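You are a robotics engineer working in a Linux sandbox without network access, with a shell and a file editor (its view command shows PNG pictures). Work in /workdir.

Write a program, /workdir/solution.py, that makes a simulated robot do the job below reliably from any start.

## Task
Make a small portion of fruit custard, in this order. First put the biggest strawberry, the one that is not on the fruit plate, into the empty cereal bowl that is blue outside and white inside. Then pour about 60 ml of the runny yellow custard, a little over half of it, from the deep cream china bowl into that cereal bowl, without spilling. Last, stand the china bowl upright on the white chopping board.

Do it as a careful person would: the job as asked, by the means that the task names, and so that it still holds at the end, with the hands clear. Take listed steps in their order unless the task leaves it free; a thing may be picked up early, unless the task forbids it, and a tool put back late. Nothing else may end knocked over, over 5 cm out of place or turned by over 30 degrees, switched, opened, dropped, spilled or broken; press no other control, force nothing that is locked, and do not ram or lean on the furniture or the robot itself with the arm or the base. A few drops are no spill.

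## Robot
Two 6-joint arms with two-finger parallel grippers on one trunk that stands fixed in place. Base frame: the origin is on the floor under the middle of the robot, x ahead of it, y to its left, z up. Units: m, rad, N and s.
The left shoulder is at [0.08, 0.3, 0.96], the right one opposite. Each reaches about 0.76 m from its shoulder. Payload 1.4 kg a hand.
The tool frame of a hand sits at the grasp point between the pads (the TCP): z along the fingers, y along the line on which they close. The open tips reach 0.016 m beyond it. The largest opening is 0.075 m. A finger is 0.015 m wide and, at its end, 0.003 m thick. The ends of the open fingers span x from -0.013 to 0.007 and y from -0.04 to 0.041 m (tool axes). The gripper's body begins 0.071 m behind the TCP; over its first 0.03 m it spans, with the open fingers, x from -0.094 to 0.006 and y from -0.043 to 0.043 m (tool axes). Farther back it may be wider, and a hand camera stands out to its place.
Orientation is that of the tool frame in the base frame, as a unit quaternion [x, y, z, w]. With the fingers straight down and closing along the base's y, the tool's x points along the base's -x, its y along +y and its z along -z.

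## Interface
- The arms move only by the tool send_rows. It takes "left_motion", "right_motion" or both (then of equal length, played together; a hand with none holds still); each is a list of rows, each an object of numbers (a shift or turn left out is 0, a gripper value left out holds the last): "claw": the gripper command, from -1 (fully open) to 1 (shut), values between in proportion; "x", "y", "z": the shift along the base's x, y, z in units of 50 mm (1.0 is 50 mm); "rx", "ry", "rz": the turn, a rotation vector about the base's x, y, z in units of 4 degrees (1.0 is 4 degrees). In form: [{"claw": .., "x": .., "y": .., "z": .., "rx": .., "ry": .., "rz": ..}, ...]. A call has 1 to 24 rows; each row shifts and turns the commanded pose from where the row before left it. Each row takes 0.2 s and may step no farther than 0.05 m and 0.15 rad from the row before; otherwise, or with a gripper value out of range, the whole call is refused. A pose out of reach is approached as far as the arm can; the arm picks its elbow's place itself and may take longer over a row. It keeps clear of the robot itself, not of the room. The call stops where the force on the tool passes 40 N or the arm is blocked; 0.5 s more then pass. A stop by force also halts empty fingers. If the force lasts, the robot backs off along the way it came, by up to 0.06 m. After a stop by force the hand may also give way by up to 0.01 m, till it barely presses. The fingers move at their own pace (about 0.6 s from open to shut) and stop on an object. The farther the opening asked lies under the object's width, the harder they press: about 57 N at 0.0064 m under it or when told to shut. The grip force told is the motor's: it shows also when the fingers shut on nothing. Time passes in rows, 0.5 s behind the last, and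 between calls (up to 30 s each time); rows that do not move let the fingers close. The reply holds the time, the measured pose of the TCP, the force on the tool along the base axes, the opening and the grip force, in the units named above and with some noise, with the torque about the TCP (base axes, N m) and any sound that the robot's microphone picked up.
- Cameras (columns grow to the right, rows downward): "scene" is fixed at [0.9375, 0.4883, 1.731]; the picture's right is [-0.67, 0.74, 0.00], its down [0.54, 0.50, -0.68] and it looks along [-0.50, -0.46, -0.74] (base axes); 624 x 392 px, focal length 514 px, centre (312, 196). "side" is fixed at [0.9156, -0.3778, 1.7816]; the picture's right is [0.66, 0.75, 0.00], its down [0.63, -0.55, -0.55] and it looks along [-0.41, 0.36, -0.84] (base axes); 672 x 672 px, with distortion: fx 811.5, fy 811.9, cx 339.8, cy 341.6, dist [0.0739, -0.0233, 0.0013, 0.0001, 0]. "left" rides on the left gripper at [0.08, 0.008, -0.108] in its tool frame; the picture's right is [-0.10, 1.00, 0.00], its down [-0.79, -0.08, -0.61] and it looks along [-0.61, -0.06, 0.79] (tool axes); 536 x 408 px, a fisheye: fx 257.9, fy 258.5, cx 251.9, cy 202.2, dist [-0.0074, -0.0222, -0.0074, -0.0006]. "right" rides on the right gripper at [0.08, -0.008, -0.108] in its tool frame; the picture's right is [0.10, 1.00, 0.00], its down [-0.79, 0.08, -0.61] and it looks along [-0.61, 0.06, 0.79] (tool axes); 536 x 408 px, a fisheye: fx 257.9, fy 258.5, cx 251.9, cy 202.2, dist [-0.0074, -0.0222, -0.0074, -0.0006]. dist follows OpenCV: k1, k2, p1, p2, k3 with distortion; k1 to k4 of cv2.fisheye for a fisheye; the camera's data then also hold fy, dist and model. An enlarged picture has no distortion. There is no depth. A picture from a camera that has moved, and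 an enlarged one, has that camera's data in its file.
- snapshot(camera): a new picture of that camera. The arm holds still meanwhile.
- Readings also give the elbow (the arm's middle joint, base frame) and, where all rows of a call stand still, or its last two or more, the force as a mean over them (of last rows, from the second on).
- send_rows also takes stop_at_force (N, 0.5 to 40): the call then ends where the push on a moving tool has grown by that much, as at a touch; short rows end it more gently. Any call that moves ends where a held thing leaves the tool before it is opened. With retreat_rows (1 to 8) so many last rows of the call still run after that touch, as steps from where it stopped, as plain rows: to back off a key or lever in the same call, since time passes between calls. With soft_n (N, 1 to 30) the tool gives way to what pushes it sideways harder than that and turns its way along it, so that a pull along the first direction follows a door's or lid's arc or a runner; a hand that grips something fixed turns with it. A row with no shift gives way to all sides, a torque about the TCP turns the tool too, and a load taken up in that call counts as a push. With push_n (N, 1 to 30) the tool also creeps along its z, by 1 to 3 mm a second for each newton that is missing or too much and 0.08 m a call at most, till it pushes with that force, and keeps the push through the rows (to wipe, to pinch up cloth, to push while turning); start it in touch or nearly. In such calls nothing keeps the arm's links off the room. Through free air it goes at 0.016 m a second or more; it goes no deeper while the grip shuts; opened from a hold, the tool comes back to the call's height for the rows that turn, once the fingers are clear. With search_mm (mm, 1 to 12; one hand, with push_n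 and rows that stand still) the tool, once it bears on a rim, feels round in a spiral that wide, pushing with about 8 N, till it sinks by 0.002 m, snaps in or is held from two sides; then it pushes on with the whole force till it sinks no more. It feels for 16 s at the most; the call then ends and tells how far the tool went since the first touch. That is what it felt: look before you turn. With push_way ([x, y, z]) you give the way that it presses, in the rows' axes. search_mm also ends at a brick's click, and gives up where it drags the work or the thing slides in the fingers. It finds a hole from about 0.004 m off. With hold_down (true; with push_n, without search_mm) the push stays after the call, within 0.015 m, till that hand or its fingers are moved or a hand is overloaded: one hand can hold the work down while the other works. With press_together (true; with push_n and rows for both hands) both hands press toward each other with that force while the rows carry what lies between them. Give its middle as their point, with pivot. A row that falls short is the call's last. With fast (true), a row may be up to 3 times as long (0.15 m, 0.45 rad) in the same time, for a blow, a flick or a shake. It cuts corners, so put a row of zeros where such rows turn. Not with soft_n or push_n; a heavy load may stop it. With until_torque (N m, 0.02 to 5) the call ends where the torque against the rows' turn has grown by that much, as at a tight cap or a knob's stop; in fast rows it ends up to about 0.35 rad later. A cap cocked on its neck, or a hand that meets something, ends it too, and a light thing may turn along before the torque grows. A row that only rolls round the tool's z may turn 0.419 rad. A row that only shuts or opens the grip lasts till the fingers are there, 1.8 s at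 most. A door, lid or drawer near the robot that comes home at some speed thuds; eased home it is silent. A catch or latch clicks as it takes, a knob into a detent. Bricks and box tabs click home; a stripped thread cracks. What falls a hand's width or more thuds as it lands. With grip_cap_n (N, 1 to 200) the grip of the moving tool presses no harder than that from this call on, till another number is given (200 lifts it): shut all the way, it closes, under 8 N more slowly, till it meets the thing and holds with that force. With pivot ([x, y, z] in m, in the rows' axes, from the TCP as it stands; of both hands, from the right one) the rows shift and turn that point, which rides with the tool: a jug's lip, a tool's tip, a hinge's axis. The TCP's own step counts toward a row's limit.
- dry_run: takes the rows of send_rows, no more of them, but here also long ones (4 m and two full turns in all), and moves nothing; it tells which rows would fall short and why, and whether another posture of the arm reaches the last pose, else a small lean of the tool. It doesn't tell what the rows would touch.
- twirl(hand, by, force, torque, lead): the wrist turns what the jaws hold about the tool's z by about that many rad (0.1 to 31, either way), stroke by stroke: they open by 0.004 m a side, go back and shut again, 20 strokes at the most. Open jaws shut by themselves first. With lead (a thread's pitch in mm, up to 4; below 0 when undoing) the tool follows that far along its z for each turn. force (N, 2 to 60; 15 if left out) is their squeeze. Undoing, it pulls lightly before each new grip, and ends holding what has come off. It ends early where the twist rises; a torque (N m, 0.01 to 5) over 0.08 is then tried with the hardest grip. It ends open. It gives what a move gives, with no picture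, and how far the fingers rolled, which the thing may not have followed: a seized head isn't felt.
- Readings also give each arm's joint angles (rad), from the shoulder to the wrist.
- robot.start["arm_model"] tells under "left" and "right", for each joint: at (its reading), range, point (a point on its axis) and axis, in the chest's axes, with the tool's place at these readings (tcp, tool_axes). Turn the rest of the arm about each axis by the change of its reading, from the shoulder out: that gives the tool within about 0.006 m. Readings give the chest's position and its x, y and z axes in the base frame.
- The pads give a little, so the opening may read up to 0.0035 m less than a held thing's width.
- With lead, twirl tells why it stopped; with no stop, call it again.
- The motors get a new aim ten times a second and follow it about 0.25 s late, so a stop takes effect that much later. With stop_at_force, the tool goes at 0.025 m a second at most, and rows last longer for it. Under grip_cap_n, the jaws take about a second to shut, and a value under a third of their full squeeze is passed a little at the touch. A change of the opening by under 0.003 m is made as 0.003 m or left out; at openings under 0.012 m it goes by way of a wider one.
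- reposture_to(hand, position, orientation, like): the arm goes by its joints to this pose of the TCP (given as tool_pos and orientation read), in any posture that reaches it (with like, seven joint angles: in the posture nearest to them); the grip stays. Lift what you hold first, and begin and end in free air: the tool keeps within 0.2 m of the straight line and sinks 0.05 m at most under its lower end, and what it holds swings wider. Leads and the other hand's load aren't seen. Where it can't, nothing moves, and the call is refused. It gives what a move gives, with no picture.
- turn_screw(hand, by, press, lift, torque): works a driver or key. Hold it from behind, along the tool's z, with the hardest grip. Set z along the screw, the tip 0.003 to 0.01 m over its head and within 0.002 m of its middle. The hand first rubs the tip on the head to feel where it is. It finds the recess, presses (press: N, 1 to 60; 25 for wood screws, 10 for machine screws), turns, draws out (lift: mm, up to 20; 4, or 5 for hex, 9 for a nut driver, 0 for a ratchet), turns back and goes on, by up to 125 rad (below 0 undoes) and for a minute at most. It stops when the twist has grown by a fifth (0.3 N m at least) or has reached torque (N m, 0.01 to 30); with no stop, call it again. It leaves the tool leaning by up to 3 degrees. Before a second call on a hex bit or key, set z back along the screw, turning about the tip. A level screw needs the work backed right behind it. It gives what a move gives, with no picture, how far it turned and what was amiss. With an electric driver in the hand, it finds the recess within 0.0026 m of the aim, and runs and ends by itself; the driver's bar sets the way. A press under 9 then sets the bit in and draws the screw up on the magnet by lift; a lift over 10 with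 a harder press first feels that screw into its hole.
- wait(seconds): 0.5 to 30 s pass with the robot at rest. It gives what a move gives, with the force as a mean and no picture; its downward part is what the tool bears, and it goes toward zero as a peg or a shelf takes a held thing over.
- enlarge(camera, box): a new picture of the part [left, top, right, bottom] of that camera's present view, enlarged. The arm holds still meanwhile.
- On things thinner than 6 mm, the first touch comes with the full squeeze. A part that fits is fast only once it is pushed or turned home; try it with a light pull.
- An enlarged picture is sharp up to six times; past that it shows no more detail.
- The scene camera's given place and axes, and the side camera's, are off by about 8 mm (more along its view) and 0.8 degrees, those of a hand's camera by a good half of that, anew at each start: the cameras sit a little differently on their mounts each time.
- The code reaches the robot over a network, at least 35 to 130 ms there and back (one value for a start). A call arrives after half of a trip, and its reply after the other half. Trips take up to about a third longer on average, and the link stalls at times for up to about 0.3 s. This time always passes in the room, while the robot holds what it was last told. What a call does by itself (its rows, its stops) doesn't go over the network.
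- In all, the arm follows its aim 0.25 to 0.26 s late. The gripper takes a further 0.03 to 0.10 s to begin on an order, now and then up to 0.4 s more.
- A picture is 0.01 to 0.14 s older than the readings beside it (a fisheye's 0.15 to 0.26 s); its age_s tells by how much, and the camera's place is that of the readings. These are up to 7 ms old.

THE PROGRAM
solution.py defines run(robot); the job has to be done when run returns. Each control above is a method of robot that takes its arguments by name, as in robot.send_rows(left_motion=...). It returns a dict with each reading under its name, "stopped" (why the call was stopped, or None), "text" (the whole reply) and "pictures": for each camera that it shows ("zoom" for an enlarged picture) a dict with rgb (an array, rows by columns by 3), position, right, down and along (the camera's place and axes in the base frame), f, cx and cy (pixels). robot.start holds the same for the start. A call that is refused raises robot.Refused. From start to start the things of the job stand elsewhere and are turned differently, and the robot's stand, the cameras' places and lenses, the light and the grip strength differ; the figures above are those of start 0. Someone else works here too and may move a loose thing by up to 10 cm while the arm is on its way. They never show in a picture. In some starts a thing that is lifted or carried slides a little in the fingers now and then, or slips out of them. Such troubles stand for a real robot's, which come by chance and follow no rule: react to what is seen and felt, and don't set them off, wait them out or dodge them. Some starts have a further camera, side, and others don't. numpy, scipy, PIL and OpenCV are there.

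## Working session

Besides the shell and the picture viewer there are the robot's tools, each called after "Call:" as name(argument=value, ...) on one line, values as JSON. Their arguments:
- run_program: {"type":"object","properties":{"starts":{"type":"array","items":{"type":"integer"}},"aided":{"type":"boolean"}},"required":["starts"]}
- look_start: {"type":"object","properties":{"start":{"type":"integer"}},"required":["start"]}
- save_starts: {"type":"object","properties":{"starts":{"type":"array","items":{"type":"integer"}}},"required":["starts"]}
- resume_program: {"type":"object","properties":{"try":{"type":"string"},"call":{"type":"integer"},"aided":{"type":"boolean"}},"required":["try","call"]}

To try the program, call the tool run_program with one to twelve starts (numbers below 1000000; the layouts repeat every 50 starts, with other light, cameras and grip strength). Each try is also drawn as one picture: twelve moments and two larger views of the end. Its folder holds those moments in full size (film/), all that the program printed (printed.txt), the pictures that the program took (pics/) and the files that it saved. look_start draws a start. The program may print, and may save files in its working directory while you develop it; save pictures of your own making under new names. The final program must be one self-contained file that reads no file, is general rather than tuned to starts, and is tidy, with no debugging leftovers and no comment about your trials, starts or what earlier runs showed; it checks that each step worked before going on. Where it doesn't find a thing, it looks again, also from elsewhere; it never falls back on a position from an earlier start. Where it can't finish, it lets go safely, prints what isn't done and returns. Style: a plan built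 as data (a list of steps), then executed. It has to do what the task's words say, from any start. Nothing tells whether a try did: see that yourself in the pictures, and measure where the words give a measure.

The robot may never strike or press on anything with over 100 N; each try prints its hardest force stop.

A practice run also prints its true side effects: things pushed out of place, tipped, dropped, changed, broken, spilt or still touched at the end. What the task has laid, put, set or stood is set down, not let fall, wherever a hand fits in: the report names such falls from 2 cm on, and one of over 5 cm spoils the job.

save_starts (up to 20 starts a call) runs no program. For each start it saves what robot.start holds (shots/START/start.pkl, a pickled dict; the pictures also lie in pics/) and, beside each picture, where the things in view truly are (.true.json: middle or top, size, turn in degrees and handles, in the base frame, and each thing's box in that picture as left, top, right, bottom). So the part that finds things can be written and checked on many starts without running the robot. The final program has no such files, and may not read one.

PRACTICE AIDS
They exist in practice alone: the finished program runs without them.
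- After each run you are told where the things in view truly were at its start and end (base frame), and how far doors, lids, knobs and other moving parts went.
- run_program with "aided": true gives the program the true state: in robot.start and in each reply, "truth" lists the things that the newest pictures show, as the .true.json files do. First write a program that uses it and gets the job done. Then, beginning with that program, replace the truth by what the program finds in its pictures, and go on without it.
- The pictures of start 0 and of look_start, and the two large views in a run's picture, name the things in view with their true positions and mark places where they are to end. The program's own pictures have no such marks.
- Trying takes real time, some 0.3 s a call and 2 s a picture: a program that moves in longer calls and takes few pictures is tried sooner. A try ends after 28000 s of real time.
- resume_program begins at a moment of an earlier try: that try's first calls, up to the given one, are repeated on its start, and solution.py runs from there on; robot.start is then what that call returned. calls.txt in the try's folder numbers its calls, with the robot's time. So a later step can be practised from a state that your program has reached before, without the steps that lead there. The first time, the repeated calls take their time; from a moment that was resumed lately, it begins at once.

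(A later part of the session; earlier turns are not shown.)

Call:
run_program(starts=[11802,41524,663224,18329,452679,27675,38139,59910,22122,30952,44876,719634])

```text
start 11802: the program ran to its end; ended at 279 s after 234 calls; force stops 0; side effects: none; picture: runs/076_start11802/film.png
truly, at the start (base frame, m): big strawberry middle [0.556, -0.012, 0.918], turned 117.0 degrees; cereal bowl middle [0.707, -0.028, 0.934], turned -98.0 degrees; deep china bowl middle [0.557, -0.237, 0.926], turned -50.0 degrees; chopping board top [0.615, 0.234, 0.912], turned -81.0 degrees; chopping board middle [0.615, 0.234, 0.906], turned -81.0 degrees; top counter drawer middle [0.732, -0.25, 0.771], slid to 0.0 (shut 0.0, open 0.475); spoon middle [0.782, -0.315, 0.909], turned 85.0 degrees; baking cupboard door middle [0.534, 0.363, 0.506], turned to 0.0 degrees (shut 0.0, open 108.0); kitchen scale tare button middle [0.808, 0.289, 0.919], slid to -0.0 (shut 0.0, open 0.002); second counter drawer middle [0.732, -0.25, 0.629], slid to 0.0 (shut 0.0, open 0.475)
truly, at the end (base frame, m): big strawberry middle [0.733, -0.046, 0.928], turned 92.0 degrees; cereal bowl middle [0.711, -0.052, 0.934], turned -105.0 degrees; deep china bowl middle [0.6, 0.147, 0.938], turned -26.0 degrees; chopping board top [0.615, 0.234, 0.912], turned -81.0 degrees; chopping board middle [0.615, 0.234, 0.906], turned -81.0 degrees; spoon middle [0.782, -0.315, 0.909], turned 85.0 degrees
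truly, parts that move: top counter drawer slides from 0 (shut) to 475 (open) mm: 0 at the start, 0 to 0 on the way, 0 at the end; baking cupboard door turns from 0 (shut) to 108 (open) degrees: 0 at the start, 0 to 0 on the way, 0 at the end; kitchen scale tare button slides from 0 (shut) to 2 (open) mm: -0 at the start, -0 to -0 on the way, -0 at the end; second counter drawer slides from 0 (shut) to 475 (open) mm: 0 at the start, 0 to 0 on the way, 0 at the end
Done, with about 56 ml of custard poured.

start 41524: the program ran to its end; ended at 174 s after 134 calls; force stops 0; side effects: none; picture: runs/076_start41524/film.png
truly, at the start (base frame, m): big strawberry middle [0.442, -0.148, 0.918], turned -83.0 degrees; cereal bowl middle [0.574, -0.057, 0.934], turned -22.0 degrees; deep china bowl middle [0.504, -0.251, 0.926], turned -86.0 degrees; chopping board top [0.499, 0.29, 0.912], turned -112.0 degrees; chopping board middle [0.499, 0.29, 0.906], turned -112.0 degrees; top counter drawer middle [0.632, -0.25, 0.771], slid to 0.0 (shut 0.0, open 0.475); spoon middle [0.682, -0.315, 0.909], turned 85.0 degrees; kitchen scale tare button middle [0.708, 0.289, 0.919], slid to -0.0 (shut 0.0, open 0.002); baking cupboard door middle [0.434, 0.363, 0.506], turned to 0.0 degrees (shut 0.0, open 108.0); second counter drawer middle [0.632, -0.25, 0.629], slid to 0.0 (shut 0.0, open 0.475)
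truly, at the end (base frame, m): big strawberry middle [0.586, -0.047, 0.926], turned -17.0 degrees; cereal bowl middle [0.574, -0.057, 0.934], turned -23.0 degrees; deep china bowl middle [0.479, 0.234, 0.938], turned -39.0 degrees; chopping board top [0.499, 0.29, 0.912], turned -112.0 degrees; chopping board middle [0.499, 0.29, 0.906], turned -112.0 degrees; spoon middle [0.682, -0.315, 0.909], turned 85.0 degrees; top counter drawer middle [0.632, -0.25, 0.771], slid to 0.0 (shut 0.0, open 0.475); kitchen scale tare button middle [0.708, 0.289, 0.919], slid to -0.0 (shut 0.0, open 0.002)
truly, parts that move: top counter drawer slides from 0 (shut) to 475 (open) mm: 0 at the start, 0 to 0 on the way, 0 at the end; kitchen scale tare button slides from 0 (shut) to 2 (open) mm: -0 at the start, -0 to -0 on the way, -0 at the end; baking cupboard door turns from 0 (shut) to 108 (open) degrees: 0 at the start, 0 to 0 on the way, 0 at the end; second counter drawer slides from 0 (shut) to 475 (open) mm: 0 at the start, 0 to 0 on the way, 0 at the end
Done, with about 59 ml of custard poured.

start 663224: the program ran to its end; ended at 155 s after 122 calls; force stops 0; side effects: none; picture: runs/076_start663224/film.png
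truly, at the start (base frame, m): big strawberry middle [0.442, -0.148, 0.918], turned -83.0 degrees; cereal bowl middle [0.574, -0.057, 0.934], turned -22.0 degrees; deep china bowl middle [0.504, -0.251, 0.926], turned -86.0 degrees; chopping board top [0.499, 0.29, 0.912], turned -112.0 degrees; chopping board middle [0.499, 0.29, 0.906], turned -112.0 degrees; top counter drawer middle [0.632, -0.25, 0.771], slid to 0.0 (shut 0.0, open 0.475); spoon middle [0.682, -0.315, 0.909], turned 85.0 degrees; kitchen scale tare button middle [0.708, 0.289, 0.919], slid to -0.0 (shut 0.0, open 0.002); baking cupboard door middle [0.434, 0.363, 0.506], turned to 0.0 degrees (shut 0.0, open 108.0); second counter drawer middle [0.632, -0.25, 0.629], slid to 0.0 (shut 0.0, open 0.475)
truly, at the end (base frame, m): big strawberry middle [0.588, -0.045, 0.926], turned -28.0 degrees; cereal bowl middle [0.574, -0.057, 0.934], turned -22.0 degrees; deep china bowl middle [0.486, 0.234, 0.938], turned -40.0 degrees; chopping board top [0.499, 0.29, 0.912], turned -112.0 degrees; chopping board middle [0.499, 0.29, 0.906], turned -112.0 degrees; spoon middle [0.682, -0.315, 0.909], turned 85.0 degrees; top counter drawer middle [0.632, -0.25, 0.771], slid to 0.0 (shut 0.0, open 0.475); kitchen scale tare button middle [0.708, 0.289, 0.919], slid to -0.0 (shut 0.0, open 0.002)
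truly, parts that move: top counter drawer slides from 0 (shut) to 475 (open) mm: 0 at the start, 0 to 0 on the way, 0 at the end; kitchen scale tare button slides from 0 (shut) to 2 (open) mm: -0 at the start, -0 to -0 on the way, -0 at the end; baking cupboard door turns from 0 (shut) to 108 (open) degrees: 0 at the start, 0 to 0 on the way, 0 at the end; second counter drawer slides from 0 (shut) to 475 (open) mm: 0 at the start, 0 to 0 on the way, 0 at the end
Done, with about 57 ml of custard poured.

start 18329: the program ran to its end; ended at 220 s after 175 calls; force stops 0; side effects: none; picture: runs/076_start18329/film.png
truly, at the start (base frame, m): big strawberry middle [0.395, -0.104, 0.918], turned -110.0 degrees; cereal bowl middle [0.516, -0.039, 0.934], turned -89.0 degrees; deep china bowl middle [0.419, -0.219, 0.926], turned 116.0 degrees; chopping board top [0.455, 0.225, 0.912], turned -105.0 degrees; chopping board middle [0.455, 0.225, 0.906], turned -105.0 degrees; top counter drawer middle [0.582, -0.2, 0.771], slid to 0.0 (shut 0.0, open 0.475); kitchen scale tare button middle [0.658, 0.339, 0.919], slid to -0.0 (shut 0.0, open 0.002); spoon middle [0.632, -0.265, 0.909], turned 85.0 degrees; baking cupboard door middle [0.384, 0.413, 0.506], turned to 0.0 degrees (shut 0.0, open 108.0); whisk middle [0.675, -0.53, 0.927], turned 86.0 degrees; second counter drawer middle [0.582, -0.2, 0.629], slid to 0.0 (shut 0.0, open 0.475)
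truly, at the end (base frame, m): big strawberry middle [0.53, -0.031, 0.926], turned -51.0 degrees; cereal bowl middle [0.516, -0.039, 0.934], turned -89.0 degrees; deep china bowl middle [0.46, 0.165, 0.938], turned 147.0 degrees; chopping board top [0.455, 0.225, 0.912], turned -105.0 degrees; chopping board middle [0.455, 0.225, 0.906], turned -105.0 degrees; kitchen scale tare button middle [0.658, 0.339, 0.919], slid to -0.0 (shut 0.0, open 0.002); spoon middle [0.632, -0.265, 0.909], turned 85.0 degrees
truly, parts that move: top counter drawer slides from 0 (shut) to 475 (open) mm: 0 at the start, 0 to 0 on the way, 0 at the end; kitchen scale tare button slides from 0 (shut) to 2 (open) mm: -0 at the start, -0 to -0 on the way, -0 at the end; baking cupboard door turns from 0 (shut) to 108 (open) degrees: 0 at the start, 0 to 0 on the way, 0 at the end; second counter drawer slides from 0 (shut) to 475 (open) mm: 0 at the start, 0 to 0 on the way, 0 at the end
Done, with about 59 ml of custard poured.

start 452679: the program ran to its end; ended at 200 s after 148 calls; force stops 0; side effects: none; picture: runs/076_start452679/film.png
truly, at the start (base frame, m): big strawberry middle [0.395, -0.104, 0.918], turned -110.0 degrees; cereal bowl middle [0.516, -0.039, 0.934], turned -89.0 degrees; deep china bowl middle [0.419, -0.219, 0.926], turned 116.0 degrees; chopping board top [0.455, 0.225, 0.912], turned -105.0 degrees; chopping board middle [0.455, 0.225, 0.906], turned -105.0 degrees; top counter drawer middle [0.582, -0.2, 0.771], slid to 0.0 (shut 0.0, open 0.475); kitchen scale tare button middle [0.658, 0.339, 0.919], slid to -0.0 (shut 0.0, open 0.002); spoon middle [0.632, -0.265, 0.909], turned 85.0 degrees; baking cupboard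 door middle [0.384, 0.413, 0.506], turned to 0.0 degrees (shut 0.0, open 108.0); whisk middle [0.675, -0.53, 0.927], turned 86.0 degrees; second counter drawer middle [0.582, -0.2, 0.629], slid to 0.0 (shut 0.0, open 0.475)
truly, at the end (base frame, m): big strawberry middle [0.531, -0.03, 0.926], turned -50.0 degrees; cereal bowl middle [0.516, -0.039, 0.934], turned -89.0 degrees; deep china bowl middle [0.453, 0.168, 0.938], turned 154.0 degrees; chopping board top [0.455, 0.225, 0.912], turned -105.0 degrees; chopping board middle [0.455, 0.225, 0.906], turned -105.0 degrees; spoon middle [0.632, -0.265, 0.909], turned 85.0 degrees
truly, parts that move: top counter drawer slides from 0 (shut) to 475 (open) mm: 0 at the start, 0 to 0 on the way, 0 at the end; kitchen scale tare button slides from 0 (shut) to 2 (open) mm: -0 at the start, -0 to -0 on the way, -0 at the end; baking cupboard door turns from 0 (shut) to 108 (open) degrees: 0 at the start, 0 to 0 on the way, 0 at the end; second counter drawer slides from 0 (shut) to 475 (open) mm: 0 at the start, 0 to 0 on the way, 0 at the end
Done, with about 59 ml of custard poured.

start 27675: the program ran to its end; ended at 241 s after 191 calls; force stops 0; side effects: none; picture: runs/076_start27675/film.png
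truly, at the start (base frame, m): big strawberry middle [0.58, -0.135, 0.918], turned 0.0 degrees; cereal bowl middle [0.689, 0.024, 0.934], turned -95.0 degrees; deep china bowl middle [0.436, -0.203, 0.926], turned 83.0 degrees; chopping board top [0.492, 0.361, 0.912], turned -106.0 degrees; chopping board middle [0.492, 0.361, 0.906], turned -106.0 degrees; top counter drawer middle [0.632, -0.2, 0.771], slid to 0.0 (shut 0.0, open 0.475); kitchen scale tare button middle [0.708, 0.339, 0.919], slid to -0.0 (shut 0.0, open 0.002); baking cupboard door middle [0.434, 0.413, 0.506], turned to 0.0 degrees (shut 0.0, open 108.0); spoon middle [0.682, -0.265, 0.909], turned 85.0 degrees
truly, at the end (base frame, m): big strawberry middle [0.661, 0.019, 0.92], turned 125.0 degrees; cereal bowl middle [0.66, 0.009, 0.934], turned -98.0 degrees; deep china bowl middle [0.438, 0.288, 0.938], turned 127.0 degrees; chopping board top [0.492, 0.361, 0.912], turned -106.0 degrees; chopping board middle [0.492, 0.361, 0.906], turned -106.0 degrees
truly, parts that move: top counter drawer slides from 0 (shut) to 475 (open) mm: 0 at the start, 0 to 0 on the way, 0 at the end; kitchen scale tare button slides from 0 (shut) to 2 (open) mm: -0 at the start, -0 to -0 on the way, -0 at the end; baking cupboard door turns from 0 (shut) to 108 (open) degrees: 0 at the start, 0 to 0 on the way, 0 at the end; second counter drawer slides from 0 (shut) to 475 (open) mm: 0 at the start, 0 to 0 on the way, 0 at the end
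Done, with about 60 ml of custard poured.

start 38139: the program ran to its end; ended at 298 s after 255 calls; force stops 0; side effects: none; picture: runs/076_start38139/film.png
truly, at the start (base frame, m): big strawberry middle [0.5, -0.154, 0.918], turned 3.0 degrees; cereal bowl middle [0.726, -0.038, 0.934], turned 85.0 degrees; deep china bowl middle [0.508, -0.289, 0.926], turned 7.0 degrees; chopping board top [0.568, 0.238, 0.912], turned -95.0 degrees; chopping board middle [0.568, 0.238, 0.906], turned -95.0 degrees; kitchen scale tare button middle [0.758, 0.289, 0.919], slid to -0.0 (shut 0.0, open 0.002); baking cupboard door middle [0.484, 0.363, 0.506], turned to 0.0 degrees (shut 0.0, open 108.0); top counter drawer middle [0.682, -0.25, 0.771], slid to 0.0 (shut 0.0, open 0.475); spoon middle [0.732, -0.315, 0.909], turned 85.0 degrees; kitchen scale middle [0.84, 0.35, 0.909], turned -86.0 degrees
truly, at the end (base frame, m): big strawberry middle [0.714, -0.046, 0.927], turned 11.0 degrees; cereal bowl middle [0.694, -0.047, 0.934], turned 86.0 degrees; deep china bowl middle [0.544, 0.17, 0.938], turned 37.0 degrees; chopping board top [0.568, 0.238, 0.912], turned -95.0 degrees; chopping board middle [0.568, 0.238, 0.906], turned -95.0 degrees; kitchen scale tare button middle [0.758, 0.289, 0.919], slid to -0.0 (shut 0.0, open 0.002)
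truly, parts that move: kitchen scale tare button slides from 0 (shut) to 2 (open) mm: -0 at the start, -0 to -0 on the way, -0 at the end; baking cupboard door turns from 0 (shut) to 108 (open) degrees: 0 at the start, 0 to 0 on the way, 0 at the end; top counter drawer slides from 0 (shut) to 475 (open) mm: 0 at the start, 0 to 0 on the way, 0 at the end; second counter drawer slides from 0 (shut) to 475 (open) mm: 0 at the start, 0 to 0 on the way, 0 at the end
Done, with about 60 ml of custard poured.

start 59910: the program ran to its end; ended at 421 s after 371 calls; force stops 0; side effects: none; picture: runs/076_start59910/film.png
truly, at the start (base frame, m): big strawberry middle [0.465, -0.183, 0.918], turned 156.0 degrees; cereal bowl middle [0.642, -0.145, 0.934], turned -90.0 degrees; deep china bowl middle [0.531, -0.306, 0.926], turned -17.0 degrees; chopping board top [0.557, 0.106, 0.912], turned 98.0 degrees; chopping board middle [0.557, 0.106, 0.906], turned 98.0 degrees; kitchen scale tare button middle [0.758, 0.239, 0.919], slid to -0.0 (shut 0.0, open 0.002); top counter drawer middle [0.682, -0.3, 0.771], slid to 0.0 (shut 0.0, open 0.475); baking cupboard door middle [0.484, 0.313, 0.506], turned to 0.0 degrees (shut 0.0, open 108.0); spoon middle [0.732, -0.365, 0.909], turned 85.0 degrees; kitchen scale middle [0.84, 0.3, 0.909], turned -86.0 degrees
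truly, at the end (base frame, m): big strawberry middle [0.664, -0.138, 0.927], turned 142.0 degrees; cereal bowl middle [0.642, -0.145, 0.934], turned -90.0 degrees; deep china bowl middle [0.596, 0.051, 0.938], turned 4.0 degrees; chopping board top [0.557, 0.106, 0.912], turned 99.0 degrees; chopping board middle [0.557, 0.106, 0.906], turned 99.0 degrees; kitchen scale tare button middle [0.758, 0.239, 0.919], slid to -0.0 (shut 0.0, open 0.002)
truly, parts that move: kitchen scale tare button slides from 0 (shut) to 2 (open) mm: -0 at the start, -0 to -0 on the way, -0 at the end; top counter drawer slides from 0 (shut) to 475 (open) mm: 0 at the start, 0 to 0 on the way, 0 at the end; baking cupboard door turns from 0 (shut) to 108 (open) degrees: 0 at the start, 0 to 0 on the way, 0 at the end; second counter drawer slides from 0 (shut) to 475 (open) mm: 0 at the start, 0 to 0 on the way, 0 at the end
Trouble while trying to pour 60 ml of custard into the cereal bowl: the right arm was stopped: stopped in row 7 (right hand): the held thing left the tool; the commanded pose is now the measured one.
Trouble while trying to pour 60 ml of custard into the cereal bowl: the china bowl has slid too far in the fingers.
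Trouble while trying to pour 60 ml of custard into the cereal bowl: the china bowl has slid too far in the fingers.
Done, with about 58 ml of custard poured.

start 22122: the program ran to its end; ended at 206 s after 161 calls; force stops 0; side effects: none; picture: runs/076_start22122/film.png
truly, at the start (base frame, m): big strawberry middle [0.431, -0.16, 0.918], turned -71.0 degrees; cereal bowl middle [0.592, -0.095, 0.934], turned -90.0 degrees; deep china bowl middle [0.508, -0.285, 0.926], turned -131.0 degrees; chopping board top [0.497, 0.149, 0.912], turned 93.0 degrees; chopping board middle [0.497, 0.149, 0.906], turned 93.0 degrees; top counter drawer middle [0.632, -0.25, 0.771], slid to 0.0 (shut 0.0, open 0.475); spoon middle [0.682, -0.315, 0.909], turned 85.0 degrees; kitchen scale tare button middle [0.708, 0.289, 0.919], slid to -0.0 (shut 0.0, open 0.002); baking cupboard door middle [0.434, 0.363, 0.506], turned to 0.0 degrees (shut 0.0, open 108.0); second counter drawer middle [0.632, -0.25, 0.629], slid to 0.0 (shut 0.0, open 0.475)
truly, at the end (base frame, m): big strawberry middle [0.611, -0.082, 0.927], turned -69.0 degrees; cereal bowl middle [0.592, -0.095, 0.934], turned -90.0 degrees; deep china bowl middle [0.52, 0.086, 0.938], turned -92.0 degrees; chopping board top [0.497, 0.149, 0.912], turned 93.0 degrees; chopping board middle [0.497, 0.149, 0.906], turned 93.0 degrees; spoon middle [0.682, -0.315, 0.909], turned 85.0 degrees; top counter drawer middle [0.632, -0.25, 0.771], slid to 0.0 (shut 0.0, open 0.475); kitchen scale tare button middle [0.708, 0.289, 0.919], slid to -0.0 (shut 0.0, open 0.002)
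truly, parts that move: top counter drawer slides from 0 (shut) to 475 (open) mm: 0 at the start, 0 to 0 on the way, 0 at the end; kitchen scale tare button slides from 0 (shut) to 2 (open) mm: -0 at the start, -0 to -0 on the way, -0 at the end; baking cupboard door turns from 0 (shut) to 108 (open) degrees: 0 at the start, 0 to 0 on the way, 0 at the end; second counter drawer slides from 0 (shut) to 475 (open) mm: 0 at the start, 0 to 0 on the way, 0 at the end
Done, with about 63 ml of custard poured.

start 30952: the program ran to its end; ended at 273 s after 224 calls; force stops 0; side effects: none; picture: runs/076_start30952/film.png
truly, at the start (base frame, m): big strawberry middle [0.556, -0.012, 0.918], turned 117.0 degrees; cereal bowl middle [0.707, -0.028, 0.934], turned -98.0 degrees; deep china bowl middle [0.557, -0.237, 0.926], turned -50.0 degrees; chopping board top [0.615, 0.234, 0.912], turned -81.0 degrees; chopping board middle [0.615, 0.234, 0.906], turned -81.0 degrees; top counter drawer middle [0.732, -0.25, 0.771], slid to 0.0 (shut 0.0, open 0.475); spoon middle [0.782, -0.315, 0.909], turned 85.0 degrees; baking cupboard door middle [0.534, 0.363, 0.506], turned to 0.0 degrees (shut 0.0, open 108.0); kitchen scale tare button middle [0.808, 0.289, 0.919], slid to -0.0 (shut 0.0, open 0.002); second counter drawer middle [0.732, -0.25, 0.629], slid to 0.0 (shut 0.0, open 0.475)
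truly, at the end (base frame, m): big strawberry middle [0.689, -0.022, 0.926], turned 129.0 degrees; cereal bowl middle [0.675, -0.035, 0.934], turned -100.0 degrees; deep china bowl middle [0.599, 0.134, 0.938], turned -18.0 degrees; chopping board top [0.615, 0.234, 0.912], turned -81.0 degrees; chopping board middle [0.615, 0.234, 0.906], turned -81.0 degrees; spoon middle [0.782, -0.315, 0.909], turned 85.0 degrees
truly, parts that move: top counter drawer slides from 0 (shut) to 475 (open) mm: 0 at the start, 0 to 0 on the way, 0 at the end; baking cupboard door turns from 0 (shut) to 108 (open) degrees: 0 at the start, 0 to 0 on the way, 0 at the end; kitchen scale tare button slides from 0 (shut) to 2 (open) mm: -0 at the start, -0 to -0 on the way, -0 at the end; second counter drawer slides from 0 (shut) to 475 (open) mm: 0 at the start, 0 to 0 on the way, 0 at the end
Done, with about 60 ml of custard poured.

start 44876: the program ran to its end; ended at 298 s after 245 calls; force stops 0; side effects: none; picture: runs/076_start44876/film.png
truly, at the start (base frame, m): big strawberry middle [0.563, -0.026, 0.918], turned -87.0 degrees; cereal bowl middle [0.692, 0.005, 0.934], turned -90.0 degrees; deep china bowl middle [0.553, -0.18, 0.926], turned 116.0 degrees; chopping board top [0.619, 0.285, 0.912], turned -91.0 degrees; chopping board middle [0.619, 0.285, 0.906], turned -91.0 degrees; top counter drawer middle [0.732, -0.15, 0.771], slid to 0.0 (shut 0.0, open 0.475); spoon middle [0.782, -0.215, 0.909], turned 85.0 degrees; kitchen scale tare button middle [0.808, 0.389, 0.919], slid to -0.0 (shut 0.0, open 0.002); baking cupboard door middle [0.534, 0.463, 0.506], turned to 0.0 degrees (shut 0.0, open 108.0); second counter drawer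 middle [0.732, -0.15, 0.629], slid to 0.0 (shut 0.0, open 0.475)
truly, at the end (base frame, m): big strawberry middle [0.655, -0.024, 0.925], turned -82.0 degrees; cereal bowl middle [0.667, -0.011, 0.934], turned -94.0 degrees; deep china bowl middle [0.605, 0.217, 0.938], turned 158.0 degrees; chopping board top [0.619, 0.285, 0.912], turned -91.0 degrees; chopping board middle [0.619, 0.285, 0.906], turned -91.0 degrees
truly, parts that move: top counter drawer slides from 0 (shut) to 475 (open) mm: 0 at the start, 0 to 0 on the way, 0 at the end; kitchen scale tare button slides from 0 (shut) to 2 (open) mm: -0 at the start, -0 to -0 on the way, -0 at the end; baking cupboard door turns from 0 (shut) to 108 (open) degrees: 0 at the start, 0 to 0 on the way, 0 at the end; second counter drawer slides from 0 (shut) to 475 (open) mm: 0 at the start, 0 to 0 on the way, 0 at the end
Done, with about 61 ml of custard poured.

start 719634: the program ran to its end; ended at 261 s after 162 calls; force stops 0; side effects: none; picture: runs/076_start719634/film.png
truly, at the start (base frame, m): big strawberry middle [0.554, -0.024, 0.918], turned 160.0 degrees; cereal bowl middle [0.546, -0.15, 0.934], turned 179.0 degrees; deep china bowl middle [0.527, -0.304, 0.926], turned -7.0 degrees; chopping board top [0.51, 0.264, 0.912], turned 78.0 degrees; chopping board middle [0.51, 0.264, 0.906], turned 78.0 degrees; top counter drawer middle [0.632, -0.3, 0.771], slid to 0.0 (shut 0.0, open 0.475); spoon middle [0.682, -0.365, 0.909], turned 85.0 degrees; baking cupboard door middle [0.434, 0.313, 0.506], turned to 0.0 degrees (shut 0.0, open 108.0); kitchen scale tare button middle [0.708, 0.239, 0.919], slid to -0.0 (shut 0.0, open 0.002); second counter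 drawer middle [0.632, -0.3, 0.629], slid to 0.0 (shut 0.0, open 0.475)
truly, at the end (base frame, m): big strawberry middle [0.638, -0.155, 0.926], turned 145.0 degrees; cereal bowl middle [0.628, -0.154, 0.934], turned 179.0 degrees; deep china bowl middle [0.52, 0.205, 0.938], turned 38.0 degrees; chopping board top [0.51, 0.264, 0.912], turned 78.0 degrees; chopping board middle [0.51, 0.264, 0.906], turned 78.0 degrees; spoon middle [0.682, -0.365, 0.909], turned 85.0 degrees; top counter drawer middle [0.632, -0.3, 0.771], slid to 0.0 (shut 0.0, open 0.475)
truly, parts that move: top counter drawer slides from 0 (shut) to 475 (open) mm: 0 at the start, 0 to 0 on the way, 0 at the end; baking cupboard door turns from 0 (shut) to 108 (open) degrees: 0 at the start, 0 to 0 on the way, 0 at the end; kitchen scale tare button slides from 0 (shut) to 2 (open) mm: -0 at the start, -0 to -0 on the way, -0 at the end; second counter drawer slides from 0 (shut) to 475 (open) mm: 0 at the start, 0 to 0 on the way, 0 at the end
Done, with about 56 ml of custard poured.
```

```bash
cd /workdir && ls && wc -l src/*.py solution.py && ls runs | tail -30
```

```text
__pycache__
dev
pics
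runs
shots
solution.py
src
start0
   136 src/a_head.py
   366 src/b_vision.py
   263 src/c_arm.py
   218 src/d_poses.py
   636 src/e_job.py
   107 src/z_debug.py
  1726 solution.py
  3452 total
072_start571275
072_start64931
072_start671326
072_start70000
072_start747537
072_start79819
072_start97115
072_start981961
073_start23902
074_start23902
075_start11802
075_start23902
075_start35152
075_start47226
075_start52331
075_start612302
075_start88276
075_start981961
076_start11802
076_start18329
076_start22122
076_start27675
076_start30952
076_start38139
076_start41524
076_start44876
076_start452679
076_start59910
076_start663224
076_start719634
```

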